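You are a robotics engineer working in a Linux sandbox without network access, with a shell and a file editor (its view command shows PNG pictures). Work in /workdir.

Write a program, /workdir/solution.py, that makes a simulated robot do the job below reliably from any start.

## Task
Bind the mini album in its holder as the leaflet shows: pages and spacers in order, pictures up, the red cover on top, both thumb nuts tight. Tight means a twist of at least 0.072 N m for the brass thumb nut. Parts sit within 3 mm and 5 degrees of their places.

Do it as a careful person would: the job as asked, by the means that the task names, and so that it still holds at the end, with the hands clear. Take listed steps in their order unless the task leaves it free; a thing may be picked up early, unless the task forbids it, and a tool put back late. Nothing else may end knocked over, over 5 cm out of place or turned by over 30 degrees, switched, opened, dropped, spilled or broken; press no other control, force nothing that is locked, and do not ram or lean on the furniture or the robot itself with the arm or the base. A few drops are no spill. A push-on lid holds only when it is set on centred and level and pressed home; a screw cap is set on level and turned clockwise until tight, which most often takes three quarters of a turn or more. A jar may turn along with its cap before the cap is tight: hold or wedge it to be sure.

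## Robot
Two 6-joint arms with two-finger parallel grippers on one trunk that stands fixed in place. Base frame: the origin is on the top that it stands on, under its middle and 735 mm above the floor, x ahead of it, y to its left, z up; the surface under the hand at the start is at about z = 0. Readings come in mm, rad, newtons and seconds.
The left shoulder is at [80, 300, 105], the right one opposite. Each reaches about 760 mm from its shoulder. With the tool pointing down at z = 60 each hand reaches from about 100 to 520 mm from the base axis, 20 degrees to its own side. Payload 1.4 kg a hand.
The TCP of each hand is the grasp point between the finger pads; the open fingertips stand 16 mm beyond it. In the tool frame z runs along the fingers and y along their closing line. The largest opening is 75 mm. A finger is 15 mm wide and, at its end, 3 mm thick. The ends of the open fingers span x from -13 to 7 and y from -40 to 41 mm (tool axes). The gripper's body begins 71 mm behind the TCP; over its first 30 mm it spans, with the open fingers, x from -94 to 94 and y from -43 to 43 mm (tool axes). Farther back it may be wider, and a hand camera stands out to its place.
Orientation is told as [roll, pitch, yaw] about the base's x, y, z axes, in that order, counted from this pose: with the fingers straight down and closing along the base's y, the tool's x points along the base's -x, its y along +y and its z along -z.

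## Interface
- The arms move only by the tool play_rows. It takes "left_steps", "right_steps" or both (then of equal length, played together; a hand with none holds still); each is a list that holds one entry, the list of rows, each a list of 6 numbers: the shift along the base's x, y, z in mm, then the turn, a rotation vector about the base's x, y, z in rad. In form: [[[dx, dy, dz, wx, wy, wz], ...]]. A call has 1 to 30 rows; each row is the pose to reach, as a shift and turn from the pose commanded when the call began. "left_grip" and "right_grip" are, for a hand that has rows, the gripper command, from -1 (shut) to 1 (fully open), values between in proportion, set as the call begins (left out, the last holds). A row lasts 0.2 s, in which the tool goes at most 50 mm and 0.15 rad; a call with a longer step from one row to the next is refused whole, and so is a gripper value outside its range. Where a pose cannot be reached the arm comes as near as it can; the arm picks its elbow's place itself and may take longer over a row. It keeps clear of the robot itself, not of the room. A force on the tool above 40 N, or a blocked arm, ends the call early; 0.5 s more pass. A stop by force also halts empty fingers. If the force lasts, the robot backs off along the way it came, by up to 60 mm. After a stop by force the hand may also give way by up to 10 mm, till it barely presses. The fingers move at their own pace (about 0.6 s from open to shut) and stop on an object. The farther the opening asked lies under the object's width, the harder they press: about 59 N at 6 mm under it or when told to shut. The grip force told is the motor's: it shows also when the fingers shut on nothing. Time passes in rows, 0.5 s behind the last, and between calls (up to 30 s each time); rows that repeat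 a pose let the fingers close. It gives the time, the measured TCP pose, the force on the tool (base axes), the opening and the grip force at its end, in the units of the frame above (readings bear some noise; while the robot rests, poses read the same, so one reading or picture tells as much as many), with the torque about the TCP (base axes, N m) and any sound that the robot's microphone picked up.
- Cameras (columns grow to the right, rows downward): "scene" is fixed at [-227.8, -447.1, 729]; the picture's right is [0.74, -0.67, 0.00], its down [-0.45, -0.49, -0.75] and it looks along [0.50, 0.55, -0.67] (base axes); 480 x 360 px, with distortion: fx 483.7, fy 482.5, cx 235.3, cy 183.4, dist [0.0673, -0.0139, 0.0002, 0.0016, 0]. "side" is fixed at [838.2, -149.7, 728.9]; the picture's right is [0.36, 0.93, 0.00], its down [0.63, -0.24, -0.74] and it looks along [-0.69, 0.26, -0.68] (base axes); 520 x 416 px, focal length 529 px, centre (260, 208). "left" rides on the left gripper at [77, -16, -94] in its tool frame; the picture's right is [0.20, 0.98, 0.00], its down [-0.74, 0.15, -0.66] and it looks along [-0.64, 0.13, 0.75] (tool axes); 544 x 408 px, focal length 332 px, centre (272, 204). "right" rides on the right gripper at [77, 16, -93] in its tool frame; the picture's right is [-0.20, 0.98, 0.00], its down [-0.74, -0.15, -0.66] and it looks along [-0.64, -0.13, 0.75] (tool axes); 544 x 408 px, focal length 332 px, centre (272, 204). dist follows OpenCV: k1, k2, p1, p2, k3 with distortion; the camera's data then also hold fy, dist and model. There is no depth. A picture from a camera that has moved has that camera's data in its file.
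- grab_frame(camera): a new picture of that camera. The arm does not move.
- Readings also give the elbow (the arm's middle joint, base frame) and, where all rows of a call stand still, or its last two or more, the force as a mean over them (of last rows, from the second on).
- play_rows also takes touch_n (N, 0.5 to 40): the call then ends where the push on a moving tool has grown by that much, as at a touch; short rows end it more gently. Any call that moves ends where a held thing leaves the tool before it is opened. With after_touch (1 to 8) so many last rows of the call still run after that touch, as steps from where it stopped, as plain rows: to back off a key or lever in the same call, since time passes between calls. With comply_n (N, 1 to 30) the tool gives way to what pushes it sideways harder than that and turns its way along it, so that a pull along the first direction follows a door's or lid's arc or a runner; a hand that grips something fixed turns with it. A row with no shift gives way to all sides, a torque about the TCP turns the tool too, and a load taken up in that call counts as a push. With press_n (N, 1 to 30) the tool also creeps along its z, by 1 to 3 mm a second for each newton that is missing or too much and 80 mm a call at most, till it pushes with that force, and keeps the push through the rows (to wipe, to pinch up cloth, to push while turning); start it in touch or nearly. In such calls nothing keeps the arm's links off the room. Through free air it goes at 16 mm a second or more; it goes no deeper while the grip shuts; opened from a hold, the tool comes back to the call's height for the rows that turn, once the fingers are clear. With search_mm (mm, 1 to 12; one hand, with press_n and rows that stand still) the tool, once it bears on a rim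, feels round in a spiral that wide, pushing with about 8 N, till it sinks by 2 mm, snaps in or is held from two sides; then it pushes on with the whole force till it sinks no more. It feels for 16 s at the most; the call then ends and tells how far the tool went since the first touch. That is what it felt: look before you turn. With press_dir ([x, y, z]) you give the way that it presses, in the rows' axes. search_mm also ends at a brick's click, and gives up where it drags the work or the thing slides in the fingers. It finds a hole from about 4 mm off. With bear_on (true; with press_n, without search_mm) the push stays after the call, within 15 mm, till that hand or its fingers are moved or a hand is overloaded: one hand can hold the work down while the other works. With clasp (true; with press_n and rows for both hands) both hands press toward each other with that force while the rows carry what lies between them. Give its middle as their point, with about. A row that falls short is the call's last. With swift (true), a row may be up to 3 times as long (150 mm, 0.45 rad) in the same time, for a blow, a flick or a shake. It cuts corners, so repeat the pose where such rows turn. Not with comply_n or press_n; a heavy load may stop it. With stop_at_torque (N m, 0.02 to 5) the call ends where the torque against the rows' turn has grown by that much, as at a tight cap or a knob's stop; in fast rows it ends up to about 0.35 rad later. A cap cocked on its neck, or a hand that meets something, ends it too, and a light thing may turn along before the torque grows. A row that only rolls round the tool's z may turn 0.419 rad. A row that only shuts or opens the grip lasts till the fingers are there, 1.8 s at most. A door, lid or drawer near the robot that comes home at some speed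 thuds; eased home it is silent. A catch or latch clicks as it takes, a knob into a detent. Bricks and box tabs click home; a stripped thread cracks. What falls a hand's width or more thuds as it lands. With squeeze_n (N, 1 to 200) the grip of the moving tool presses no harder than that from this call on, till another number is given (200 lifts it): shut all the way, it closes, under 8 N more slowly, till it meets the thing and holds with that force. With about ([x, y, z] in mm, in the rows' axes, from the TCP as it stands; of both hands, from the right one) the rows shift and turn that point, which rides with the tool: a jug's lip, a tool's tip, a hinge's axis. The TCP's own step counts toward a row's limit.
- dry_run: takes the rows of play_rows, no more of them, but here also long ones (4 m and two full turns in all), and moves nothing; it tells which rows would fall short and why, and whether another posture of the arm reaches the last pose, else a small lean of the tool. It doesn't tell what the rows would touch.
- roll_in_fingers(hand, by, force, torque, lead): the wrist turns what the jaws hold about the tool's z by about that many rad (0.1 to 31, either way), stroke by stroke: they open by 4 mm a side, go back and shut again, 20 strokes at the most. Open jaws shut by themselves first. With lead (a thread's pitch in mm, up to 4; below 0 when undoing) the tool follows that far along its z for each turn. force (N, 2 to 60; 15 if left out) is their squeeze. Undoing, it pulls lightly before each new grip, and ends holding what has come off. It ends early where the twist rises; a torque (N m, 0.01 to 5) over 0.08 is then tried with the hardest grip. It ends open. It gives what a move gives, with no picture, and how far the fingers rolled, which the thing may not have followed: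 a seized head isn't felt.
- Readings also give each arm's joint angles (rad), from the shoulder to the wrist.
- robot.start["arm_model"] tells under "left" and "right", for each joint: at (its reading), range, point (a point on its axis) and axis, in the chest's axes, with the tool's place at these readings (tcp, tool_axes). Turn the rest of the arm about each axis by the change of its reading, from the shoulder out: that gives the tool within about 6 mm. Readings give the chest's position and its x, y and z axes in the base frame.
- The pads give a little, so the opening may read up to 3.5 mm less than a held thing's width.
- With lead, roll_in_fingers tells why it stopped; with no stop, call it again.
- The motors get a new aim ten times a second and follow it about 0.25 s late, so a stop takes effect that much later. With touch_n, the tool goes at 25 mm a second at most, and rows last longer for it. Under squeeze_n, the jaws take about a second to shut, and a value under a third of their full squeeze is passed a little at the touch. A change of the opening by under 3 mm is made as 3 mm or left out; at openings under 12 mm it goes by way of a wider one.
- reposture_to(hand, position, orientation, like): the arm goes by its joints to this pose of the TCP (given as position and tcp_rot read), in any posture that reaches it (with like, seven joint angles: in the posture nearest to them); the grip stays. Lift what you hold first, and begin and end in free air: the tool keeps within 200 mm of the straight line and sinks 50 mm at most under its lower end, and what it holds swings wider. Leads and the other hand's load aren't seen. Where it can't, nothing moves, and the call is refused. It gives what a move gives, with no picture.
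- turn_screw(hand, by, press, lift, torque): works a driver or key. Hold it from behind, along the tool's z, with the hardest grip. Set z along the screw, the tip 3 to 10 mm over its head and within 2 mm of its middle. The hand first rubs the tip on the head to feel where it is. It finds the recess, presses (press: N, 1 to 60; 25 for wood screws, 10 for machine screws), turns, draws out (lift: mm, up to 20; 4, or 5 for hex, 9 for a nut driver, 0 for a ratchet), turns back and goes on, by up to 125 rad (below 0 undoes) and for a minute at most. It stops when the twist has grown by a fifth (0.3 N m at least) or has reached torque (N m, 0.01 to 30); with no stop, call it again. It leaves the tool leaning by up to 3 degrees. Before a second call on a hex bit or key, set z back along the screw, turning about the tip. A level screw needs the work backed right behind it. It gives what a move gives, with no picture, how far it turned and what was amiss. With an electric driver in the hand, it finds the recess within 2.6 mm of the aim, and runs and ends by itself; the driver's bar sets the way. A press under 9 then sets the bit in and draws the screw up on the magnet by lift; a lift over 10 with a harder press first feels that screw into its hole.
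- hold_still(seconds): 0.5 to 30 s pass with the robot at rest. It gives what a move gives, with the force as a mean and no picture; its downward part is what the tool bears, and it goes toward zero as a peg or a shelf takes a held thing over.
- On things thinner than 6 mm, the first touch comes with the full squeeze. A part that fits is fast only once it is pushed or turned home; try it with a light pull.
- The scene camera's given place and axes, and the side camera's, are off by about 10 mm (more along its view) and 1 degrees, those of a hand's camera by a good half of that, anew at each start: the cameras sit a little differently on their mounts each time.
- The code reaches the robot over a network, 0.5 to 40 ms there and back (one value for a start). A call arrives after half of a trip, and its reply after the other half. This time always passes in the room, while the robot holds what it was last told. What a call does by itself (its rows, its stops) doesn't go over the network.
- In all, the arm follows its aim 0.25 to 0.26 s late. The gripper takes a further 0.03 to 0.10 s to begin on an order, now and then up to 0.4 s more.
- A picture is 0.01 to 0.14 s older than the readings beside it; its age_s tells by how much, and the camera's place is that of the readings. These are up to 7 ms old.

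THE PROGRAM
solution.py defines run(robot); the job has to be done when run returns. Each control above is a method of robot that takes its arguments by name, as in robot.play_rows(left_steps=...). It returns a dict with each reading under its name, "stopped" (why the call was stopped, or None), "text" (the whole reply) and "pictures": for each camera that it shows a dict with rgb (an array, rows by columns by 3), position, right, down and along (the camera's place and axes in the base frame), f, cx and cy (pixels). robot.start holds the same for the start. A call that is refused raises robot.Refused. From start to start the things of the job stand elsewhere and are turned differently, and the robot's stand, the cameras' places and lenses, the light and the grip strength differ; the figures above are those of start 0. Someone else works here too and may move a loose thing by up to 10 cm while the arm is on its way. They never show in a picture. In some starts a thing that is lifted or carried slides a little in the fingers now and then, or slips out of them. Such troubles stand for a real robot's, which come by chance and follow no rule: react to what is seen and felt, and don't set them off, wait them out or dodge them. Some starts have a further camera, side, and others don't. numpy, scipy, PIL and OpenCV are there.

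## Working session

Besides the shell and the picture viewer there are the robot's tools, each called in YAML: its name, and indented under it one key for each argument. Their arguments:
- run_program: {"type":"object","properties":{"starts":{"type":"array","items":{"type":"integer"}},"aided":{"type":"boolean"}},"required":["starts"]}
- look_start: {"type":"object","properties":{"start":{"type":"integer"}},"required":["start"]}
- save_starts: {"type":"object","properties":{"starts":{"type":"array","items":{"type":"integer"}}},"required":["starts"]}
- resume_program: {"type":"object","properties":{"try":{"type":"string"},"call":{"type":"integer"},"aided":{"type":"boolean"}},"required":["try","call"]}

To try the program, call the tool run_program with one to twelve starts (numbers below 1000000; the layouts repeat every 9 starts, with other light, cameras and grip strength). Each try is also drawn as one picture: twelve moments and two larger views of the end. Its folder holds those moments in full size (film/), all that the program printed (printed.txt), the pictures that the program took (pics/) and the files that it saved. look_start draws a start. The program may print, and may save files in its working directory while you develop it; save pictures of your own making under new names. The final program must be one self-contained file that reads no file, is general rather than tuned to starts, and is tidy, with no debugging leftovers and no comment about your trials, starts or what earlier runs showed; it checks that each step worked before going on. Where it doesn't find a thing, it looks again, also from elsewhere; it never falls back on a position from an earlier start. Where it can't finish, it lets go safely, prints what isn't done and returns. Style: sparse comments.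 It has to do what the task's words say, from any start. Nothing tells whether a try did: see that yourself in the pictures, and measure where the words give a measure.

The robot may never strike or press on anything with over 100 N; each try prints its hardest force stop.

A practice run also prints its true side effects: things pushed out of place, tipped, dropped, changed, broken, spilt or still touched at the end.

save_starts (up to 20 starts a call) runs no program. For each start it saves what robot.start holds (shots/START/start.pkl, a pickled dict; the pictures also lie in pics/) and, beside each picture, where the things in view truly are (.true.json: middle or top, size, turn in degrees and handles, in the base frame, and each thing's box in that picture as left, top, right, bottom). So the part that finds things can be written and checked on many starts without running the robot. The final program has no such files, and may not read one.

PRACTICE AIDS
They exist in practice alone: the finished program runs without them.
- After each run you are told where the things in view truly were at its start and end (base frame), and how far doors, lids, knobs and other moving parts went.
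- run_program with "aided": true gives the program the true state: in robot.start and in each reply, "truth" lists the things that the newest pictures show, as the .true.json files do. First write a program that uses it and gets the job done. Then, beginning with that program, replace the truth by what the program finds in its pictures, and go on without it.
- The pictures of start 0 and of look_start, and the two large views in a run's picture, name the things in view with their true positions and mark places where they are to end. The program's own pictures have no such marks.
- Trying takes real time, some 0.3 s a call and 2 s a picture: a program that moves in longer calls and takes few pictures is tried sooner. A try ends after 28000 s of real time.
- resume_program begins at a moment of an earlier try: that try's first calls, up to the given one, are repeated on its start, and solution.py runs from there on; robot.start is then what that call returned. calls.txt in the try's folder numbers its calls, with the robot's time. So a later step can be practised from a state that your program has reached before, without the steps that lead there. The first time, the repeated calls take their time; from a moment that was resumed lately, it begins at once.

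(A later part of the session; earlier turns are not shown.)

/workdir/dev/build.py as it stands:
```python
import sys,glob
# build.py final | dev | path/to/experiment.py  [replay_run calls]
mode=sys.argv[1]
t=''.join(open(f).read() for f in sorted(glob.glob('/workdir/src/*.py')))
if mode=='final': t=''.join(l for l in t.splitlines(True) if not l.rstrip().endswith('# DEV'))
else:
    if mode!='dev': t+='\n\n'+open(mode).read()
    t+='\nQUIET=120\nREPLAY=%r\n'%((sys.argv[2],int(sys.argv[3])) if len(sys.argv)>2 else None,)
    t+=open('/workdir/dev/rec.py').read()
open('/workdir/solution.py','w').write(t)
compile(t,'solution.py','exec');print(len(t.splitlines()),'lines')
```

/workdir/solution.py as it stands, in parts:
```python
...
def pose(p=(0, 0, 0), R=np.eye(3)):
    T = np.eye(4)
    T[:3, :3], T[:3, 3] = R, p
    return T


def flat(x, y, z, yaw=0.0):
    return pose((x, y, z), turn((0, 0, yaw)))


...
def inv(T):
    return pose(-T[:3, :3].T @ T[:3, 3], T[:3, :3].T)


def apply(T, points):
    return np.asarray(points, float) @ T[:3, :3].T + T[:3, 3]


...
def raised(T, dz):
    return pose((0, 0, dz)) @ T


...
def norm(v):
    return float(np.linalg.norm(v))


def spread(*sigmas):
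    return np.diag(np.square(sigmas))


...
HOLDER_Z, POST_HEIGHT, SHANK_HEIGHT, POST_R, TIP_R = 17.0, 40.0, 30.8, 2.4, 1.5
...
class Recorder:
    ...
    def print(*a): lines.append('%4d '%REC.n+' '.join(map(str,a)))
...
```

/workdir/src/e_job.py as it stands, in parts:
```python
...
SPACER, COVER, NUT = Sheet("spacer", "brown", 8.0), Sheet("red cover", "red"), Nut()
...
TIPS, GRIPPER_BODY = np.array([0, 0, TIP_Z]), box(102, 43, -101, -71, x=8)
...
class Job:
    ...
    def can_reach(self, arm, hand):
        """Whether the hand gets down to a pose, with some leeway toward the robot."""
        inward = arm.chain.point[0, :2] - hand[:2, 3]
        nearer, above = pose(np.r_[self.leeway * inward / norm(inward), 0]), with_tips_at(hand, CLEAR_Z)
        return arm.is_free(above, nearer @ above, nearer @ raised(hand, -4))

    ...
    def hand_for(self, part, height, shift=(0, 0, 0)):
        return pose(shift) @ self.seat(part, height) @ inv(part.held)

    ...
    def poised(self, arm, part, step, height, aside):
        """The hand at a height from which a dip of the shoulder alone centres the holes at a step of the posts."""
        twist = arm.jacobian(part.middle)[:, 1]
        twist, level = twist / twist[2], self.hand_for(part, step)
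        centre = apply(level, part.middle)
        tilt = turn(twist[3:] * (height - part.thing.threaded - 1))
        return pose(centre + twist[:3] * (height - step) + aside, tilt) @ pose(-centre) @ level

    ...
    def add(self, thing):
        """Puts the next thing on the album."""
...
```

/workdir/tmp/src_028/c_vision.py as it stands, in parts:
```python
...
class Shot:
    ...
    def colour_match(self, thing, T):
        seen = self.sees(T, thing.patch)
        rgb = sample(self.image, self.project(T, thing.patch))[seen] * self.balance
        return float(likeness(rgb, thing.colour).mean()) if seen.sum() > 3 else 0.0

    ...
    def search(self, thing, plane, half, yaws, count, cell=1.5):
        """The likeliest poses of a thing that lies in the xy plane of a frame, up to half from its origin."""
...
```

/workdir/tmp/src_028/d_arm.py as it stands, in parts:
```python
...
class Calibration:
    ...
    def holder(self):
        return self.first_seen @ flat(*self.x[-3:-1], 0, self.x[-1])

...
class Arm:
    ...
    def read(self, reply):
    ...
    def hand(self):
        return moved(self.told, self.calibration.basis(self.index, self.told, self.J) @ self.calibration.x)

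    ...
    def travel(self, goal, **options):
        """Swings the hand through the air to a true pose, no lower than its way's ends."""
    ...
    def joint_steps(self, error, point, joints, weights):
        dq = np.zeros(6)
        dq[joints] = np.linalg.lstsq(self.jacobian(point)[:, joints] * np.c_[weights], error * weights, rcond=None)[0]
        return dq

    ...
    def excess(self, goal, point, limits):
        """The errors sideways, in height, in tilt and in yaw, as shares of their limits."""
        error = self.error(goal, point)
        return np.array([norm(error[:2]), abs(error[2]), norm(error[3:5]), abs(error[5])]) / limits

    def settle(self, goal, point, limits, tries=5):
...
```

```bash
cd /workdir && sed -n 1,360p src/e_job.py
```

```text
# ---------------------------------------------------------------- the job

SPACER, COVER, NUT = Sheet("spacer", "brown", 8.0), Sheet("red cover", "red"), Nut()
ORDER = [Sheet("blue page", "blue"), SPACER, Sheet("yellow page", "yellow"), SPACER, Sheet("pink page", "pink"), SPACER,
         Sheet("green page", "green"), SPACER, Sheet("title page", "white"), COVER]
POSTS = np.array([[-HOLE_X, HOLE_Y], [HOLE_X, HOLE_Y]])
FULL, THREAD_START = THICK * len(ORDER), 34.7
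TIPS, GRIPPER_BODY = np.array([0, 0, TIP_Z]), box(102, 43, -101, -71, x=8)
CLEAR_Z, TRIES = 70.0, 6
SQUEEZE, TURNING_SQUEEZE, HINDERED = 30.0, 22.0, 10.0
SURELY_TIGHT, IDLE_TWIST, NUT_DEPTH = 1.7 * 0.072, 0.06, 7.5
LYING, ASTRAY = spread(6, 6, 0.3, 0.004, 0.004, 0.1), spread(6, 6, 5, 0.06, 0.06, 0.1)
SWINGING = spread(0.03, 0.08, 0.12, 0.001, 0.02, 0.002)
TABLE = np.array([(x, y, REST_Z) for x in range(110, 490, 25) for y in range(-320, 490, 25)])
ASIDE = [(0, 0), (0, 0), (0, 0.7), (0, -0.7), (0.7, 0), (-0.7, 0), (0.9, 0.9), (-0.9, -0.9), (-0.9, 0.9), (0.9, -0.9),
         (0, 1.4), (0, -1.4), (1.5, 0), (-1.5, 0)]


class Part:
    """A loose thing at the pose T where it was last seen, from eye; it is astray if it may lie at any height and tilt.

    held and grasped are its present and its expected pose in the hand's frame; seat is its place
    in the back cover's frame, at height 0.
    """

    def __init__(self, thing, T, merit, astray, eye):
        self.thing, self.T, self.merit, self.astray, self.eye = thing, T, merit, astray, eye
        self.sure, self.promise = False, 80 * (merit - 0.5)
        self.held = self.grasped = self.yaw = None
        self.seat = flat(0, HOLE_Y - thing.hole_y, thing.height)

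    def confirms(self, other):
        """A drawing on the leaflet may pass for a part, but not at the same spot from two places."""
        agree = norm(self.T[:2, 3] - other.T[:2, 3]) < (16 if self.thing.is_page else 8)
        return agree and norm(self.eye - other.eye) > 40 and self.merit + other.merit > 1.5

    @property
    def middle(self):
        """The point of the underside that lies between the holes, in the hand's frame."""
        return apply(self.held, self.thing.holes.mean(0) - (0, 0, self.thing.height))


def grip_pose(along, pitch, yaw, depth):
    """The hand in a part's frame, its lowest fingertip corner this far under the part's top."""
    return flat(0, 0, 0, yaw) @ tool((-along, 0, 5.7 * abs(math.sin(pitch)) - depth), 0, pitch) @ pose(-TIPS)


def opening_for(thing):
    return min(75, thing.width + 18)


def with_tips_at(hand, z):
    return raised(hand, z - apply(hand, TIPS)[2])


def in_view(camera, points):
    """Which points show well, above the fingers."""
    x, y, z = apply(inv(camera), points).T
    return (np.abs(x) < np.minimum(0.62 * z, 140)) & (y > -0.5 * z) & (y < -0.08 * z)


class Job:
    def __init__(self, robot):
        self.robot, self.calibration, self.holder = robot, Calibration(), Holder()
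        self.arms = [Arm(robot, side, self.calibration) for side in ("left", "right")]
        self.parts, self.vacated, self.todo, self.cover_shift = [], [], ORDER + [NUT, NUT], np.eye(4)
        self.busy = self.in_hand = self.on_posts = None
        self.rear, self.leeway, self.trouble_spots = 0.0, 8.0, []

    @property
    def back_cover(self):
        return self.calibration.holder @ self.cover_shift

    def park(self, arm):
        arm.travel(tool((300, 330 * arm.sign, 120), 0, -0.1))

    def take_turn(self, arm):
        if self.busy not in (None, arm):
            self.park(self.busy)
        self.busy = arm

    # The holder

    def find_holder(self, arm, shot):
        centre = flat(*shot.ray_to(shot.centre - (0, 70), HOLDER_Z)[0])
        found = [shot.fit(self.holder, T, spread(15, 15, 15, 0.07, 0.07, 0.1), (9, 6, 4, 3, 2, 1.5, 1.5))
                 for lift in (0, -14, 14) for T in shot.search(self.holder, raised(centre, lift), 130, self.holder.yaws, 3, 2.5)]
        fit = max(found, key=lambda f: f.support * min(f.visible, 0.6))
        print("   holder", arm.side, round(fit.support, 2), round(fit.visible, 2), fit.T[:3, 3])  # DEV
        if fit.support < 0.8 or fit.visible < 0.5:
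            return False
        if self.calibration.first_seen is None:
            self.calibration.first_seen = flat(*fit.T[:2, 3], HOLDER_Z, yaw_of(fit.T))
        arm.learn(shot, fit, self.calibration.holder, None)
        return True

    def sight_holder(self, arm, shot, pushed=False):
        """Corrects the calibration by what shows of the holder."""
        if pushed:
            self.calibration.loosen(arm.index)
        expected = self.calibration.holder
        doubt = arm.doubt(expected, None)[1]
        view = shot.without(expected, [box(61, 30, 0, self.holder.stack)]) if self.holder.stack else shot
        if self.holder.stack == FULL:
            view = view.without(expected, [box(9, 9, FULL, POST_HEIGHT + 6, x, y) for x, y in POSTS])
        starts = [expected]
        if doubt[0, 0] + doubt[1, 1] > 3:
            starts += view.search(self.holder, expected, 14, np.radians([-3, -1.5, 0, 1.5, 3]), 2)
        fit = view.best_fit(self.holder, starts, doubt, expected)
        if fit.support < 0.8 and not pushed:
            return self.sight_holder(arm, shot, True)
        self.robot.note("holder", arm=arm.side, shot=view, fit=fit, thing=self.holder.stack, off=diff(inv(expected) @ fit.T, np.eye(4)))  # DEV
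        if fit.support > 0.65 and fit.good.sum() > 12:
            arm.learn(view, fit, expected, None)
            shot.T = view.T
        else: print("   holder not seen", round(fit.support, 2), fit.good.sum())  # DEV

    def sight_posts(self, shot, bare_from):
        """Finds where the back cover lies within its play in the holder."""
        posts, holder = Posts(bare_from), self.calibration.holder
        doubt = spread(0.8, 0.5, 0.02, 0.001, 0.001, 0.003)
        fit = max((shot.fit(posts, holder @ flat(x, y, 0), doubt, (2, 1.5, 1.5), holder) for x in (-1, 0, 1) for y in (-0.6, 0, 0.6)),
                  key=lambda f: f.good.sum())
        self.robot.note("posts", shot=shot, fit=fit, thing=bare_from)  # DEV
        print("   posts", round(fit.support, 2), round(fit.visible, 2), diff(inv(holder) @ fit.T, np.eye(4))[[0, 1, 5]] * [1, 1, 1e3])  # DEV
        found = fit.support > 0.72 and fit.visible > 0.4
        shift = diff(inv(holder) @ fit.T, np.eye(4)) if found else diff(self.cover_shift, np.eye(4)) / 2
        self.cover_shift = flat(*np.clip(shift[:2], -1, 1), 0, shift[5])

    def get_bearings(self, arm):
        """Finds the camera's place on the hand, then the holder."""
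        self.take_turn(arm)
        pictures = []
        for x, y, pitch in ((330, 300, 0), (260, 290, 0.1), (300, 200, -0.1), (220, 160, 0.1)):
            arm.travel(tool((x, y * arm.sign, 125), 0, pitch), grip=75)
            arm.look()
            pictures.append(arm.picture)
        arm.find_mount(pictures)
        for aside in ((0, 0), (50, -30), (-20, -70), (50, 70), (-20, -150), (80, -130)):
            if self.calibration.first_seen is None:
                x, y = np.add((220, 70), aside)
            else:
                x, y, _ = apply(self.calibration.holder, (-45 + 0.3 * aside[0], 20 * arm.sign + 0.3 * aside[1], 0))
            arm.travel(tool((x, y, 115), 0, -0.1))
            if self.find_holder(arm, arm.look()):
                break
        else:
            raise Trouble("the holder was not found")
        for x, y, z, yaw in ((-55, 35, 100, 0.25), (-35, 0, 78, 0), (-60, 5, 80, -0.3)):
            arm.travel(self.calibration.holder @ tool((x, y * arm.sign, z), yaw * arm.sign, -0.1))
            self.sight_holder(arm, arm.look())

    # Finding the parts

    def spot(self, arm, shot, thing, starts, astray):
        """Fits a thing from each pose; gives merit, fit and that pose, the best first."""
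        found = []
        for T in starts:
            fit = shot.best_fit(thing, [T], arm.doubt(T, ASTRAY if astray else LYING)[1], T, (6, 4, 3, 2, 1.5))
            holes = fit.support_of(1) if thing is NUT else fit.support_of(4, 5)
            colour = shot.colour_match(thing, fit.T) + (0.3 if thing.is_page else 0.55)
            found.append(((0.7 * fit.support + 0.3 * holes) * min(1.0, 0.4 + fit.visible) * min(1.0, colour), fit, T))
        return sorted(found, key=lambda entry: -entry[0])

    def off_posts(self, thing, T):
        """How far a thing's holes are from the posts, seen from above."""
        holes = apply(inv(self.back_cover) @ T, thing.holes)[:, None, :2]
        return np.linalg.norm(holes - POSTS, axis=2).min(1).max()

    def is_loose(self, thing, T):
        """Whether a thing at this pose is neither on the posts nor within the holder."""
        x, y, z = apply(inv(self.back_cover), T[:3, 3])
        return self.off_posts(thing, T) > 12 and (abs(x) > 80 or abs(y) > 50 or z > 0)

    def gather(self, arm, shot, things, astray):
        """Notes the things of these kinds that a picture shows."""
        x, y, _ = shot.ray_to(shot.centre - (0, 70), 0)[0]
        for part in self.parts:
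            part.promise *= 0.5 if in_view(shot.T, part.T[:3, 3]) else 1
        for thing in things:
            grounds = (0, REST_Z, HOLDER_Z + self.holder.stack) if astray else (thing.ground,)
            starts = [T for z in grounds for T in shot.search(thing, flat(x, y, z + thing.height), 150, thing.yaws, 5,
                                                               1.2 if thing is NUT else 2.0)]
            noted = []
            for merit, fit, start in self.spot(arm, shot, thing, starts, astray):
                self.robot.note("spot", arm=arm.side, thing=thing.name, merit=merit, T=fit.T, support=fit.support, visible=fit.visible)  # DEV
                near = [p for p in self.parts
                        if p.thing is thing and norm(p.T[:2, 3] - fit.T[:2, 3]) < (60 if thing.is_page else 22)]
                if merit < 0.6 or not self.is_loose(thing, fit.T) or any(p in noted for p in near):
                    continue
                T = arm.learn(shot, fit, start, LYING) if merit > 0.8 and thing.is_page and not astray else fit.T
                new = Part(thing, T, merit, astray, shot.T[:3, 3])
                part = max([new] + near, key=lambda p: min(p.merit, 0.85))
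                part.sure = any(p.sure or new.confirms(p) for p in near)
                self.parts = [p for p in self.parts if p not in near] + [part]
                noted.append(part)
        # In a glare, a coloured page looks white.
        coloured = [p.T[:2, 3] for p in self.parts if p.sure and p.thing.is_page and p.thing.colour != "white"]
        self.parts = [p for p in self.parts if p.thing.colour != "white" or all(norm(p.T[:2, 3] - c) > 30 for c in coloured)]

    def found(self, thing):
        return [part for part in self.parts if part.thing is thing and part.sure]

    def missing(self):
        return [thing for thing in dict.fromkeys(self.todo) if len(self.found(thing)) < self.todo.count(thing)]

    def outlooks(self, arm):
        """Poses, high over the things, from which an arm's camera looks over the table."""
        views = []
        for bearing in np.arange(-1.5, 1.6, 0.3):
            for reach in (180, 255, 330):
                x, y = arm.chain.point[0, :2] + reach * np.array([math.cos(bearing), math.sin(bearing)])
                if 160 < x < 340 and -30 < y * arm.sign < 440:
                    views += [tool((x, y, 115), bearing, -0.15) @ flat(0, 0, 0, roll) for roll in (-1.8, -0.9, 0, 0.9, 1.8)]
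        return views

    def survey(self, astray):
        """Looks over the table until all parts are found, each time where most is left to see."""
        unseen, self.parts = np.ones(len(TABLE)), [part for part in self.parts if part.sure]
        for spot in self.trouble_spots[-1:]:
            unseen += 4 * np.exp(-(np.linalg.norm(TABLE[:, :2] - spot, axis=1) / 110) ** 2)
        for arm in sorted(self.arms, key=lambda other: other is not self.busy):
            views = self.outlooks(arm)
            while views and self.missing():
                doubtful = [p for p in self.parts if not p.sure and p.thing in self.missing()]
                points = np.vstack([TABLE] + [p.T[:3, 3] for p in doubtful])
                own_side = (points[:, 1] - self.calibration.holder[1, 3]) * arm.sign > -60
                weights = np.r_[unseen, [p.promise for p in doubtful]] * own_side
                gains = np.array([weights[in_view(view @ arm.mount, points)].sum() for view in views])
                if gains.max() < 8:
                    break
                ways = np.array([norm(diff(view, arm.hand) * ([1 / 200] * 3 + [0.4] * 3)) for view in views])
                view = views.pop(int((gains / (1 + 0.4 * ways)).argmax()))
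                self.take_turn(arm)
                if arm.is_free(view):
                    arm.travel(view, grip=75)
                    shot = arm.look()
                    self.gather(arm, shot, self.missing(), astray)
                    unseen[in_view(shot.T, TABLE)] *= 0.1
                    print("   view", arm.side, view[:2, 3], round(yaw_of(view), 1), round(gains.max()), [(p.thing.name[:3], round(p.promise), round(p.merit, 2)) for p in self.parts if not p.sure], [t.name[:3] for t in self.missing()])  # DEV

    # Picking up

    def seat(self, part, height):
        """A part's pose on the posts, its underside this far over the back cover."""
        return raised(self.back_cover @ part.seat, height)

    def crowding(self, part, hand):
        """How near the open hand comes to the album, and to the leaflet that leans back behind the parts."""
        points = apply(hand, np.vstack(Fingers(opening_for(part.thing)).hulls()))
        local = apply(inv(self.calibration.holder), points)
        room = min(np.linalg.norm(np.maximum(np.c_[np.abs(local[:, :2]), local[:, 2]] - corner, 0), axis=1).min()
                   for corner in ((77, 46, 0), (60, 29, self.holder.stack)))
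        body = np.vstack([points, apply(hand, GRIPPER_BODY)])
        reach = (body[:, 0] - 0.5 * body[:, 2]).max() - self.rear
        return max(0, 10 - room) / 3 + max(0, reach - 12) / 10

    def grips(self, part):
        """The ways to take a part, as cost, the part's yaw in its seat and the hand in the part's frame."""
        thing = part.thing
        if thing is NUT:
            # Held crosswise, the gripper's long body keeps off the leaflet.
            return [(1.5 * math.cos(yaw_of(part.T) + yaw) ** 2, -yaw, grip_pose(0, 0, yaw, NUT_DEPTH))
                    for yaw in np.radians(np.arange(0, 360, 15))]
        alongs = {24: 0, 10: 0.8, -8: 1.6, -22: 2.0} if thing.is_page else {8: 0, -4: 0.6, **({26: 1.5} if part.astray else {})}
        over_stack = SHANK_HEIGHT - 4.8 - self.holder.stack - (0 if thing.is_page else PHOTO)
        depth = THICK + np.clip(0 if part.astray else over_stack, 0.4, 3.0)
        return [(cost + 2 * abs(pitch + 0.05), 0 if thing.is_page else yaw, grip_pose(along, pitch, yaw, depth))
                for yaw in (0, math.pi) for along, cost in alongs.items() for pitch in (-0.35, -0.2, -0.1, 0, 0.15, 0.3, 0.45)]

    def can_reach(self, arm, hand):
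        """Whether the hand gets down to a pose, with some leeway toward the robot."""
        inward = arm.chain.point[0, :2] - hand[:2, 3]
        nearer, above = pose(np.r_[self.leeway * inward / norm(inward), 0]), with_tips_at(hand, CLEAR_Z)
        return arm.is_free(above, nearer @ above, nearer @ raised(hand, -4))

    def plan(self, part):
        """The arm and the grip that suit both where a part lies and the holder."""
        ranked = []
        for arm in self.arms:
            seat, shoulder = self.nut_seat(arm) if part.thing is NUT else part.seat, arm.chain.point[0, :2]
            for cost, yaw, grip in self.grips(part):
                hand, room = part.T @ grip, float(norm(part.T[:2, 3] - shoulder) < 540)
                over = raised(self.back_cover @ seat, POST_HEIGHT + 10) @ flat(0, 0, 0, yaw) @ grip
                for goal in (over, with_tips_at(hand, CLEAR_Z), hand):
                    room = min(room, arm.solve(goal)[2]) if room > 0.04 else room
                if room > 0.04:
                    cost += norm(over[:2, 3] - shoulder) / 150 + max(0, norm(hand[:2, 3] - shoulder) - 380) / 70
                    cost += 0.15 * abs(arm.solve(hand)[1][5]) + 12 * max(0, 0.18 - room) + self.crowding(part, hand)
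                    cost += 2.5 * part.astray * sum(norm(hand[:2, 3] - spot) < 14 for spot in self.trouble_spots)
                    ranked.append((cost, arm, yaw, grip, seat))
        for cost, arm, yaw, grip, seat in sorted(ranked, key=lambda entry: entry[0]):
            self.take_turn(arm)
            if self.can_reach(arm, part.T @ grip):
                print(part.thing.name, arm.side, part.T[:3, 3], apply(grip, TIPS), "pitch", round(-math.asin(grip[0, 2]), 2), "cost", round(cost, 2), "crowding", round(self.crowding(part, part.T @ grip), 2))  # DEV
                part.T, part.seat = part.T @ flat(0, 0, 0, -yaw), seat
                return arm, flat(0, 0, 0, yaw) @ grip
        raise Trouble(f"the {part.thing.name} is out of reach")

    def relocate(self, arm, part, half):
        """Finds a part again near where it was."""
        shot, thing = arm.look(), part.thing
        around = part.T if part.astray else flat(*part.T[:2, 3], thing.ground + thing.height, yaw_of(part.T))
        yaws = thing.yaws if thing is NUT else np.radians(np.arange(-half, half + 1, 2) * 0.7)
        starts = shot.search(thing, around, half, yaws, 3)
        merit, fit, start = max((self.spot(arm, shot, thing, starts, astray)[0] for astray in {False, part.astray}),
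                                key=lambda entry: entry[0])
        self.robot.note("part", arm=arm.side, shot=shot, fit=fit, thing=thing, merit=merit)  # DEV
        if merit < 0.5:
            self.vacated = []
            raise Trouble(f"the {thing.name} is not where it was")
        part.T = fit.T if part.astray else arm.learn(shot, fit, start, LYING)

    def lower(self, arm, goal, step):
        """Lowers the empty hand; if it is hindered, later grips keep farther from the robot."""
        arm.go(goal, step=step)
        if norm(arm.force) > HINDERED:
            self.leeway += 6
            raise Trouble(f"something is in the {arm.side} hand's way")

    def pick(self, arm, part, grip):
        thing = part.thing
        arm.travel(with_tips_at(part.T @ grip, CLEAR_Z), grip=opening_for(thing))
        self.relocate(arm, part, 20)
        self.lower(arm, raised(part.T @ grip, 16), 12)
        self.relocate(arm, part, 5)
        limits = (1.2, 0.8, 0.02, 4 * thing.aim_limits[3])
        arm.settle(raised(part.T @ grip, 16), TIPS, (2.5, 3, 0.03, 1.5 * limits[3]))
        self.lower(arm, part.T @ grip, 4)
        for _ in range(3):
            arm.settle(part.T @ grip, TIPS, limits)
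            self.relocate(arm, part, 3)
            if arm.excess(part.T @ grip, TIPS, limits).max() < 1.3:
                break
        print("   grasp error", arm.error(part.T @ grip, TIPS) * [1, 1, 1, 1e3, 1e3, 1e3])  # DEV
        if arm.excess(part.T @ grip, TIPS, limits).max() > 3.5:
            raise Trouble(f"the fingers do not get round the {thing.name}")
        arm.grip(0, SQUEEZE)
        part.held = part.grasped = moved(inv(grip), diff(inv(arm.hand) @ part.T, inv(grip)) * (1, 0, 1, 1, 1, 0))
        self.in_hand = part
        arm.go(raised(arm.hand, 12), step=4)
        arm.go(with_tips_at(arm.hand, CLEAR_Z))
        self.sight_held(arm, part, arm.look())

    def holds(self, arm):
        return self.in_hand is not None and abs(arm.gap - self.in_hand.thing.width) < 5

    def sight_held(self, arm, part, shot, pierced=False):
        """Finds how a part sits in the fingers. Once the posts blur its holes, it is expected only to swing a little."""
        thing, expected = part.thing, arm.hand @ part.grasped
        if pierced:
            shot = shot.without(expected, [box(4, 4, -THICK, 8, x, y) for x, y, _ in thing.holes], 0)
            fit = shot.fit(thing, arm.hand @ part.held, SWINGING, (3, 2, 1.5, 1.5), expected)
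        else:
            fit = shot.best_fit(thing, [arm.hand @ part.held], thing.in_grip, expected)
        if fit.support < (0.6 if pierced else 0.8):
            starts = [arm.hand @ pose(TIPS + (x, 0, z), turn((0, swing, 0))) @ pose(-TIPS) @ part.held
                      for x in range(-9, 10, 3) for z in (0, 2) for swing in (-0.14, 0, 0.14)]
```

```bash
cd /workdir && sed -n 361,700p src/e_job.py
```

```text
            slid = max((shot.fit(thing, T, thing.in_grip + thing.sliding) for T in starts), key=lambda f: f.support * f.visible)
            print("   slid?", round(fit.support, 2), round(slid.support, 2), diff(inv(expected) @ slid.T, np.eye(4)) * [1, 1, 1, 1e3, 1e3, 1e3])  # DEV
            if slid.support > fit.support + 0.12:
                print(f"The {thing.name} has shifted in the fingers.")
                fit, part.grasped = slid, inv(arm.hand) @ slid.T
        self.robot.note("held", arm=arm.side, shot=shot, fit=fit, thing=thing, off=diff(inv(expected) @ fit.T, np.eye(4)))  # DEV
        if fit.support < 0.5 or not self.holds(arm):
            raise Trouble(f"the {thing.name} is not right in the fingers")
        part.held = inv(arm.hand) @ fit.T

    def put_down(self, arm, part, T):
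        hand = raised(T, 1.5) @ inv(part.held)
        arm.travel(with_tips_at(hand, CLEAR_Z))
        arm.go(hand, step=8)
        arm.grip(opening_for(part.thing))
        self.in_hand, part.T = None, T
        self.parts.append(part)
        arm.go(with_tips_at(arm.hand, CLEAR_Z), step=8)

    def take(self, thing):
        """Picks up a part. A page that can only be had by its far end is first moved to a free place on a rest."""
        for second_grip in (False, True):
            part = max(self.found(thing), key=lambda p: (p.astray, p.merit))
            self.parts.remove(part)
            arm, grip = self.plan(part)
            self.pick(arm, part, grip)
            reach = [norm(T[:2, 3] - arm.chain.point[0, :2]) for T in self.vacated]
            places = [i for i in np.argsort(reach) if 190 < reach[i] < 480] if apply(grip, TIPS)[0] > 5 and not second_grip else []
            place = next((i for i in places if thing.is_page and self.can_reach(arm, self.vacated[i] @ inv(part.held))), None)
            if place is None:
                self.vacated += [part.T] if thing.is_page and not part.astray else []
                return arm, part
            self.put_down(arm, part, self.vacated.pop(place))

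    # Threading

    def sight_both(self, arm, part, pushed=False):
        """Looks at the held part and the holder; gives the picture."""
        shot = arm.look()
        self.sight_held(arm, part, shot, pushed and part.thing is not NUT)
        self.sight_holder(arm, shot.without(arm.hand @ part.held, [part.thing.hull], 3), pushed)
        shot.T = arm.hand @ arm.mount
        return shot

    def hand_for(self, part, height, shift=(0, 0, 0)):
        return pose(shift) @ self.seat(part, height) @ inv(part.held)

    def heights(self, arm, part):
        """How far the lower rims of a held part's holes are over the back cover."""
        return apply(inv(self.back_cover) @ arm.hand @ part.held, part.thing.holes)[:, 2] - part.thing.height

    def poised(self, arm, part, step, height, aside):
        """The hand at a height from which a dip of the shoulder alone centres the holes at a step of the posts."""
        twist = arm.jacobian(part.middle)[:, 1]
        twist, level = twist / twist[2], self.hand_for(part, step)
        centre = apply(level, part.middle)
        tilt = turn(twist[3:] * (height - part.thing.threaded - 1))
        return pose(centre + twist[:3] * (height - step) + aside, tilt) @ pose(-centre) @ level

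    def dip(self, arm, part, height):
        for _ in range(3):
            drop = self.heights(arm, part).mean() - height
            if drop > 1.2:
                arm.lift(-min(drop, 7), part.middle)

    def poise_over_posts(self, arm, part):
        thing = part.thing
        arm.travel(self.hand_for(part, POST_HEIGHT + 20) if thing is NUT else self.hand_for(part, POST_HEIGHT + 12, (-12, -42, 0)))
        shot = self.sight_both(arm, part)
        self.sight_posts(shot.without(arm.hand @ part.held, [thing.hull]), self.holder.stack + 2)
        if arm.solve(self.hand_for(part, POST_HEIGHT))[2] < 0.02:
            raise Trouble(f"the {thing.name} has swung too far in the fingers")
        arm.go(self.poised(arm, part, POST_HEIGHT, POST_HEIGHT + 8, 0), step=8)
        arm.settle(self.poised(arm, part, POST_HEIGHT, POST_HEIGHT + 5, 0), part.middle, (1, 1.5, 0.03, 2 * thing.aim_limits[3]), 3)

    def thread(self, arm, part):
        """Works a part over the posts' tips, and a sheet then over the step where their shanks begin.

        At each step it aims and dips; a part that catches is lifted and aimed a little aside. Resting on
        the shanks, it also shows how much too high, and so too near the camera, it has been seen.
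        """
        thing = part.thing
        catches, pressed_at, touched, looks, too_high = {POST_HEIGHT: 0, SHANK_HEIGHT: 0}, None, False, 0, 0.4
        for _ in range(90):
            shot = self.sight_both(arm, part, touched)
            heights, looks = self.heights(arm, part), looks + 1
            print("   at", (apply(inv(self.back_cover) @ arm.hand @ part.held, thing.holes) - apply(part.seat, thing.holes)).ravel(), arm.force, pressed_at or "")  # DEV
            if heights.max() < thing.threaded and self.off_posts(thing, arm.hand @ part.held) < 3:
                print("  through", *catches.values())  # DEV
                return
            at_tips = thing is NUT or heights.max() > POST_HEIGHT - 1.5
            step, under, highest = (POST_HEIGHT, 5.5, 6) if at_tips else (SHANK_HEIGHT, 3.3, 4.5)
            caught = pressed_at == step
            catches[step] += caught
            if catches[step] == len(ASIDE):
                break
            aside = np.r_[ASIDE[catches[step]], 0]
            if not at_tips:
                too_high = np.clip(heights.max() - step - 0.15, -0.5, 1.2) if caught else too_high
                sight = apply(arm.hand, part.middle) - shot.T[:3, 3]
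                aside = aside + too_high * sight / sight[2] * (1, 1, 0)
                if heights.max() < 34:
                    self.sight_posts(shot, heights.max() + THICK + 1)
            if caught and np.ptp(heights) > 2 and catches[step] % 3:
                arm.rub(arm.error(self.hand_for(part, step - 3.3, aside), part.middle), part.middle)
                continue
            height = np.clip(heights.mean(), step + 2.7 + np.ptp(heights) / 2, step + highest)
            goal = self.poised(arm, part, step, height, aside)
            print("     excess", arm.excess(goal, part.middle, thing.aim_limits), aside[:2])  # DEV
            if not caught and arm.excess(goal, part.middle, thing.aim_limits).max() < 1 + 0.2 * looks * (1 if at_tips else looks):
                part.grasped = part.grasped if touched else part.held
                self.dip(arm, part, step - under)
                pressed_at, touched, looks = step, True, 0
                continue
            if caught:
                arm.lift(step + 3.5 - heights.mean(), part.middle)
            arm.settle(goal, part.middle, thing.aim_limits)
            pressed_at = None
        raise Trouble(f"the {thing.name} does not go onto the posts")

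    def lay(self, arm, part):
        """Lowers a threaded sheet until the fingertips are just over the stack, and lets it go."""
        height = self.holder.stack + 4.8 + (0 if part.thing.is_page else PHOTO)
        if self.heights(arm, part).mean() > height + 2:
            arm.go(self.hand_for(part, height, (0, -0.3, 0)), step=3)
        arm.grip(part.thing.width + 10)
        self.in_hand = None
        arm.go(with_tips_at(arm.hand, CLEAR_Z), step=8)

    def is_seated(self, arm, part):
        """Whether a sheet lies in its place on the stack, as seen from up to three places."""
        below = self.holder.stack
        self.holder.stack = below + THICK
        for view in (None, (-45, 15, 0), (-35, -15, 0)):
            if view:
                arm.travel(self.back_cover @ tool(np.add(view, (0, 0, 80)), 0, -0.1), grip=75)
            shot = arm.look()
            self.sight_holder(arm, shot, True)
            self.sight_posts(shot, below + THICK + 2)
            expected = self.seat(part, below)
            fit = shot.best_fit(part.thing, [expected], spread(0.7, 0.7, 1, 0.02, 0.02, 0.01), expected)
            off = diff(fit.T, expected)
            self.robot.note("seated", arm=arm.side, shot=shot, fit=fit, thing=part.thing)  # DEV
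            print("   seated", round(fit.support, 2), round(shot.colour_match(part.thing, fit.T), 2), off * [1, 1, 1, 1e3, 1e3, 1e3])  # DEV
            if fit.support > 0.65 and shot.colour_match(part.thing, fit.T) > 0.4 and abs(off[2]) < 1.8 and norm(off[3:]) < 0.06:
                return True
        self.holder.stack = below
        return False

    def rub_home(self, arm):
        """Rubs a sheet that hangs on the posts down with the shut fingers."""
        hand = self.back_cover @ flat(0, HOLE_Y, 0) @ grip_pose(0, -0.1, 0, 0)
        arm.travel(with_tips_at(hand, CLEAR_Z), grip=0)
        for height in np.arange(POST_HEIGHT + THICK, self.holder.stack, -4):
            arm.go(raised(hand, height), step=4)
            if arm.error(raised(hand, height), TIPS)[2] < -5:
                break
            arm.rub(arm.error(raised(hand, height - 3), TIPS), TIPS)
        arm.go(with_tips_at(arm.hand, CLEAR_Z), step=8)

    def check_sheet(self, arm, part):
        if not self.is_seated(arm, part):
            self.rub_home(arm)
            if not self.is_seated(arm, part):
                self.on_posts = None
                raise Trouble(f"the {part.thing.name} is not in its place")

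    # Nuts

    def stroke(self, arm, post):
        """The yaws between which a hand turns the nut on a post."""
        x, y, _ = apply(inv(self.back_cover), arm.chain.point[0])
        middle = math.atan2(HOLE_Y - y, post - x)
        return middle + 1.5, middle - 1.5

    def nut_seat(self, arm):
        """The next post, at a yaw from which the camera sees the holder's near corner."""
        post = POSTS[self.todo.count(NUT) % 2, 0]
        first, last = self.stroke(arm, post)
        outward = first + wrap(math.atan2(-HOLE_X, -post) - first + 1.5) - 1.5
        return flat(post, HOLE_Y, NUT_HEIGHT, np.clip(outward, last + 0.7, first))

    def swing(self, arm, part, yaw, height):
        """Turns the hand round the post to a yaw."""
        joints = []
        for part.yaw in np.linspace(part.yaw, yaw, 2 + int(abs(yaw - part.yaw) / 0.13))[1:]:
            part.seat = flat(*part.seat[:3, 3], part.yaw)
            joints.append(arm.solve(self.hand_for(part, height))[1])
        arm.follow(joints, unhindered=arm.gap > NUT.width + 4)

    def sight_nut(self, arm, part, height, sure):
        """Looks at a nut on its post and gives its height; where that is sure, the nut serves as a landmark."""
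        shot = arm.look()
        self.sight_holder(arm, shot, True)
        expected = self.seat(part, height)
        own = spread(0.3, 0.3, 0.6 if sure else 3, 0.01, 0.01, 0.01)
        starts = [expected] + [pose(way * axis) @ expected for axis in np.eye(3) for way in (-1.8, 1.8)]
        doubt = arm.doubt(expected, own)[1] + spread(1, 1, 0, 0, 0, 0)
        fit = shot.best_fit(NUT, starts, doubt, expected, (6, 4, 3, 2, 1.5))
        self.robot.note("nut", arm=arm.side, shot=shot, fit=fit, thing=NUT)  # DEV
        print("   nut", round(fit.support, 2), "expected", round(height, 1), diff(inv(expected) @ fit.T, np.eye(4))[:3], arm.error(self.hand_for(part, height), TIPS)[:3])  # DEV
        if fit.support < 0.5:
            raise Trouble("the thumb nut is not on its post")
        return height + (inv(expected) @ arm.learn(shot, fit, expected, own))[2, 3]

    def grip_nut(self, arm, part, height, squeeze):
        self.sight_nut(arm, part, height, True)
        arm.settle(self.hand_for(part, height), TIPS, (1.0, 1.2, 0.03, 0.1), 4)
        arm.grip(0, squeeze)

    def return_to_nut(self, arm, part):
        """Takes hold of a nut that was left on its post, and gives its height."""
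        part.held, self.on_posts = inv(grip_pose(0, 0, 0, NUT_DEPTH)), None
        arm.travel(with_tips_at(self.hand_for(part, FULL), CLEAR_Z + 5), grip=opening_for(NUT) - 4)
        height = np.clip(self.sight_nut(arm, part, (FULL + THREAD_START) / 2, False), FULL, THREAD_START)
        self.on_posts = part
        arm.go(self.hand_for(part, height), step=4)
        self.grip_nut(arm, part, height, TURNING_SQUEEZE)
        return height

    def tighten(self, arm, part, last, height, idle):
        """Turns on in short steps; gives the twist, beyond the wrist's own friction, that it reached more than once."""
        twists = [0.0, 0.0, 0.0]
        for yaw in np.arange(part.yaw - 0.3, last - 0.1, -0.3):
            self.swing(arm, part, yaw, height)
            print("   twist", arm.twist, "idle", idle, "gap", arm.gap)  # DEV
            twists = sorted(twists + [arm.twist - idle])
            if twists[-3] > SURELY_TIGHT:
                break
        return twists[-2]

    def screw(self, arm, part):
        """Runs a nut down stroke by stroke; the squeeze limits the twist, for the fingers slip on the tight nut."""
        part.seat = self.nut_seat(arm)
        first, last = self.stroke(arm, part.seat[0, 3])
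        part.yaw = view = last + (yaw_of(part.seat) - last) % (2 * math.pi)
        height = THREAD_START if self.holds(arm) else self.return_to_nut(arm, part)
        self.in_hand, idle, squeeze, twist = None, [IDLE_TWIST], TURNING_SQUEEZE, 0.0
        for _ in range(24):
            pressing = min(self.heights(arm, part)[0], height + 1) - 1.5
            drop = PITCH * (part.yaw - last) / (2 * math.pi)
            if height > FULL:
                self.swing(arm, part, last, pressing)
                idle += [arm.twist] if height > FULL + 1.5 else []
                print("   turned", round(height, 1), arm.twist, arm.gap)  # DEV
            else:
                twist = self.tighten(arm, part, last, pressing, np.median(idle))
                squeeze = min(36, squeeze + 2)
            height = max(FULL, height - drop)
            arm.grip(opening_for(NUT) - 4)
            part.held = inv(grip_pose(0, 0, 0, NUT_DEPTH))
            if twist > SURELY_TIGHT:
                break
            self.swing(arm, part, first, height)
            self.grip_nut(arm, part, height, squeeze)
        else:
            raise Trouble("the thumb nut does not get tight")
        self.swing(arm, part, view, height + 3)
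        if self.sight_nut(arm, part, height, False) > FULL + 2:
            raise Trouble("the thumb nut does not screw down")
        print(f"A thumb nut is down and was twisted with about {twist:.2f} N m.")
        arm.go(with_tips_at(arm.hand, CLEAR_Z + 10), step=8)

    # The whole

    def add(self, thing):
        """Puts the next thing on the album."""
        if self.on_posts is None:
            if thing in self.missing():
                self.survey(astray=True)
            if not self.found(thing):
                raise Trouble(f"the {thing.name} was not found")
            arm, part = self.take(thing)
            self.poise_over_posts(arm, part)
            self.thread(arm, part)
            self.on_posts = part
            if thing is not NUT:
                self.lay(arm, part)
        (self.screw if thing is NUT else self.check_sheet)(self.busy, self.on_posts)
        self.on_posts = None

    def withdraw(self):
        """Gets the hand up into free air; a part that it still holds goes back to where it lay."""
        arm, part = self.busy, self.in_hand
        self.trouble_spots.append(arm.hand[:2, 3])
        if self.on_posts or not self.holds(arm):
            if part and self.off_posts(part.thing, arm.hand @ part.held) < 3:
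                self.on_posts = part
            self.in_hand = None
            arm.grip(min(75, arm.gap + 12))
        arm.go(with_tips_at(arm.hand, max(CLEAR_Z + 10, apply(arm.hand, TIPS)[2])), step=8)
        if not arm.aim_known:
            arm.renew_aim()
        if self.in_hand:
            self.put_down(arm, part, part.T)

    def attempt(self, step, *arguments):
        """Runs a step; after a setback it withdraws the hand and tries again."""
        for setbacks in range(TRIES):
            try:
                if setbacks:
                    self.withdraw()
                return step(*arguments)
            except (Trouble, self.robot.Refused) as trouble:
                print(f"Setback: {trouble}.")
                self.robot.checkpoint(self, trouble=True)  # DEV
                if setbacks == TRIES - 1:
                    raise

    def find_parts(self):
        for arm in self.arms:
            self.attempt(self.get_bearings, arm)
        self.attempt(self.survey, False)
        self.rear = max([apply(p.T, p.thing.hull)[:, 0].max() for p in self.parts if p.sure], default=0.0)
        for p in self.parts: print("   ", p.thing.name, p.T[:3, 3], round(math.degrees(yaw_of(p.T))), round(p.merit, 2), p.sure)  # DEV

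    def bind(self):
        while self.todo:
            self.robot.checkpoint(self)  # DEV
            self.attempt(self.add, self.todo[0])
            self.todo.pop(0)
        self.attempt(self.park, self.busy)


def run(robot):
    job = Job(robot)
    try:
        job.find_parts()
        job.bind()
        print("The album is bound and both thumb nuts are tight.")
    except (Trouble, robot.Refused) as trouble:
        print(f"Stopped because {trouble}. Not done:", ", ".join(thing.name for thing in job.todo) or "clearing the hands")
        with contextlib.suppress(Trouble, robot.Refused):
            job.withdraw()
            job.park(job.busy)
```

```bash
cd /workdir && cp -r src tmp/src_031b && python3 dev/build.py final && awk 'length>126 {print FILENAME": "FNR": "length": "$0}' solution.py; grep -n "DEV\|robot.note\|checkpoint\|open(\|pickle\|truth" solution.py; python3 -m pyflakes solution.py 2>&1 | head
```

```text
1386 lines
solution.py: 406: 130:         others = [self.fit(thing, pose(way * ahead / norm(ahead)) @ fit.T, doubt, (2, 1.5, 1.5), expected) for way in (-1.4, 1.4)]
solution.py: 482: 130:         """Allows for a hand that is pushed off its readings. Views from one place share their errors, so only the last counts."""
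solution.py: 655: 127:             dq = self.joint_steps(error + np.r_[1.7 * way * self.hand[:3, 0], 0, 0, 0], point, self.WRIST, [1, 1, 0, 0, 0, 40])
solution.py: 804: 129:                  for lift in (0, -14, 14) for T in shot.search(self.holder, raised(centre, lift), 130, self.holder.yaws, 3, 2.5)]
solution.py: 836: 134:         fit = max((shot.fit(posts, holder @ flat(x, y, 0), doubt, (2, 1.5, 1.5), holder) for x in (-1, 0, 1) for y in (-0.6, 0, 0.6)),
solution.py: 975: 128:         alongs = {24: 0, 10: 0.8, -8: 1.6, -22: 2.0} if thing.is_page else {8: 0, -4: 0.6, **({26: 1.5} if part.astray else {})}
solution.py: 979: 127:                 for yaw in (0, math.pi) for along, cost in alongs.items() for pitch in (-0.35, -0.2, -0.1, 0, 0.15, 0.3, 0.45)]
solution.py: 1066: 128:             slid = max((shot.fit(thing, T, thing.in_grip + thing.sliding) for T in starts), key=lambda f: f.support * f.visible)
solution.py: 1091: 131:             places = [i for i in np.argsort(reach) if 190 < reach[i] < 480] if apply(grip, TIPS)[0] > 5 and not second_grip else []
solution.py: 1131: 131:         arm.travel(self.hand_for(part, POST_HEIGHT + 20) if thing is NUT else self.hand_for(part, POST_HEIGHT + 12, (-12, -42, 0)))
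solution.py: 1137: 132:         arm.settle(self.poised(arm, part, POST_HEIGHT, POST_HEIGHT + 5, 0), part.middle, (1, 1.5, 0.03, 2 * thing.aim_limits[3]), 3)
solution.py: 1170: 130:             if not caught and arm.excess(goal, part.middle, thing.aim_limits).max() < 1 + 0.2 * looks * (1 if at_tips else looks):
solution.py: 1203: 128:             if fit.support > 0.65 and shot.colour_match(part.thing, fit.T) > 0.4 and abs(off[2]) < 1.8 and norm(off[3:]) < 0.06:
python3.13: No module named pyflakes
```

```bash
cd /workdir && python3 - <<'EOF'
import re
def sub(f,a,b):
    t=open(f).read(); assert t.count(a)==1,(f,a,t.count(a)); open(f,'w').write(t.replace(a,b))
sub('src/c_vision.py','''        others = [self.fit(thing, pose(way * ahead / norm(ahead)) @ fit.T, doubt, (2, 1.5, 1.5), expected) for way in (-1.4, 1.4)]
''','''        others = [self.fit(thing, pose(way * ahead / norm(ahead)) @ fit.T, doubt, (2, 1.5, 1.5), expected)
                  for way in (-1.4, 1.4)]
''')
sub('src/d_arm.py','''        """Allows for a hand that is pushed off its readings. Views from one place share their errors, so only the last counts."""
''','''        """Allows for a hand that is pushed off its readings. Of views from one place, only the last counts."""
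''')
sub('src/d_arm.py','''            dq = self.joint_steps(error + np.r_[1.7 * way * self.hand[:3, 0], 0, 0, 0], point, self.WRIST, [1, 1, 0, 0, 0, 40])
''','''            rocked = error + np.r_[1.7 * way * self.hand[:3, 0], 0, 0, 0]
            dq = self.joint_steps(rocked, point, self.WRIST, [1, 1, 0, 0, 0, 40])
''')
sub('src/e_job.py','''        found = [shot.fit(self.holder, T, spread(15, 15, 15, 0.07, 0.07, 0.1), (9, 6, 4, 3, 2, 1.5, 1.5))
                 for lift in (0, -14, 14) for T in shot.search(self.holder, raised(centre, lift), 130, self.holder.yaws, 3, 2.5)]
''','''        starts = [T for z in (0, -14, 14) for T in shot.search(self.holder, raised(centre, z), 130, self.holder.yaws, 3, 2.5)]
        found = [shot.fit(self.holder, T, spread(15, 15, 15, 0.07, 0.07, 0.1), (9, 6, 4, 3, 2, 1.5, 1.5)) for T in starts]
''')
sub('src/e_job.py','''        fit = max((shot.fit(posts, holder @ flat(x, y, 0), doubt, (2, 1.5, 1.5), holder) for x in (-1, 0, 1) for y in (-0.6, 0, 0.6)),
                  key=lambda f: f.good.sum())
''','''        starts = [holder @ flat(x, y, 0) for x in (-1, 0, 1) for y in (-0.6, 0, 0.6)]
        fit = max((shot.fit(posts, T, doubt, (2, 1.5, 1.5), holder) for T in starts), key=lambda f: f.good.sum())
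''')
sub('src/e_job.py','''        alongs = {24: 0, 10: 0.8, -8: 1.6, -22: 2.0} if thing.is_page else {8: 0, -4: 0.6, **({26: 1.5} if part.astray else {})}
''','''        alongs = {24: 0, 10: 0.8, -8: 1.6, -22: 2.0} if thing.is_page else {8: 0, -4: 0.6}
        if part.astray and not thing.is_page:
            alongs[26] = 1.5
        pitches = (-0.35, -0.2, -0.1, 0, 0.15, 0.3, 0.45)
''')
sub('src/e_job.py','''for along, cost in alongs.items() for pitch in (-0.35, -0.2, -0.1, 0, 0.15, 0.3, 0.45)]''','''for along, cost in alongs.items() for pitch in pitches]''')
sub('src/e_job.py','''            slid = max((shot.fit(thing, T, thing.in_grip + thing.sliding) for T in starts), key=lambda f: f.support * f.visible)
''','''            fits = [shot.fit(thing, T, thing.in_grip + thing.sliding) for T in starts]
            slid = max(fits, key=lambda f: f.support * f.visible)
''')
sub('src/e_job.py','''            places = [i for i in np.argsort(reach) if 190 < reach[i] < 480] if apply(grip, TIPS)[0] > 5 and not second_grip else []
            place = next((i for i in places if thing.is_page and self.can_reach(arm, self.vacated[i] @ inv(part.held))), None)
''','''            by_far_end = thing.is_page and apply(grip, TIPS)[0] > 5 and not second_grip
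            places = [i for i in np.argsort(reach) if by_far_end and 190 < reach[i] < 480]
            place = next((i for i in places if self.can_reach(arm, self.vacated[i] @ inv(part.held))), None)
''')
sub('src/e_job.py','''        arm.travel(self.hand_for(part, POST_HEIGHT + 20) if thing is NUT else self.hand_for(part, POST_HEIGHT + 12, (-12, -42, 0)))
''','''        above, aside = (20, (0, 0, 0)) if thing is NUT else (12, (-12, -42, 0))
        arm.travel(self.hand_for(part, POST_HEIGHT + above, aside))
''')
sub('src/e_job.py','''        arm.settle(self.poised(arm, part, POST_HEIGHT, POST_HEIGHT + 5, 0), part.middle, (1, 1.5, 0.03, 2 * thing.aim_limits[3]), 3)
''','''        goal = self.poised(arm, part, POST_HEIGHT, POST_HEIGHT + 5, 0)
        arm.settle(goal, part.middle, (1, 1.5, 0.03, 2 * thing.aim_limits[3]), 3)
''')
sub('src/e_job.py','''            if not caught and arm.excess(goal, part.middle, thing.aim_limits).max() < 1 + 0.2 * looks * (1 if at_tips else looks):
''','''            allowed = 1 + 0.2 * looks * (1 if at_tips else looks)
            if not caught and arm.excess(goal, part.middle, thing.aim_limits).max() < allowed:
''')
sub('src/e_job.py','''            if fit.support > 0.65 and shot.colour_match(part.thing, fit.T) > 0.4 and abs(off[2]) < 1.8 and norm(off[3:]) < 0.06:
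''','''            shows = fit.support > 0.65 and shot.colour_match(part.thing, fit.T) > 0.4
            if shows and abs(off[2]) < 1.8 and norm(off[3:]) < 0.06:
''')
EOF
python3 dev/build.py final && awk 'length>126 {print FILENAME": "FNR": "length": "$0}' solution.py; python3 - <<'EOF'
import ast,builtins,sys
src=open('/workdir/solution.py').read()
tree=ast.parse(src)
# crude undefined / unused names
defs=set(dir(builtins)); uses={}
for n in ast.walk(tree):
    if isinstance(n,(ast.FunctionDef,ast.ClassDef)): defs.add(n.name)
    if isinstance(n,ast.arg): defs.add(n.arg)
    if isinstance(n,ast.Name):
        if isinstance(n.ctx,ast.Store): defs.add(n.id)
        else: uses[n.id]=uses.get(n.id,0)+1
    if isinstance(n,ast.alias): defs.add((n.asname or n.name).split('.')[0])
    if isinstance(n,ast.ExceptHandler) and n.name: defs.add(n.name)
print('undefined',[u for u in uses if u not in defs])
attrs={n.attr for n in ast.walk(tree) if isinstance(n,ast.Attribute) and isinstance(n.ctx,ast.Load)}
print('unused',[d for d in defs-set(dir(builtins)) if d not in uses and d not in attrs])
st={n.attr for n in ast.walk(tree) if isinstance(n,ast.Attribute) and isinstance(n.ctx,ast.Store)}
print('attr unused',st-attrs)
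EOF
cp -r src tmp/src_032; cp solution.py tmp/solution_032.py
```

```text
1397 lines
undefined []
unused ['run', '__init__', '_']
attr unused set()
```

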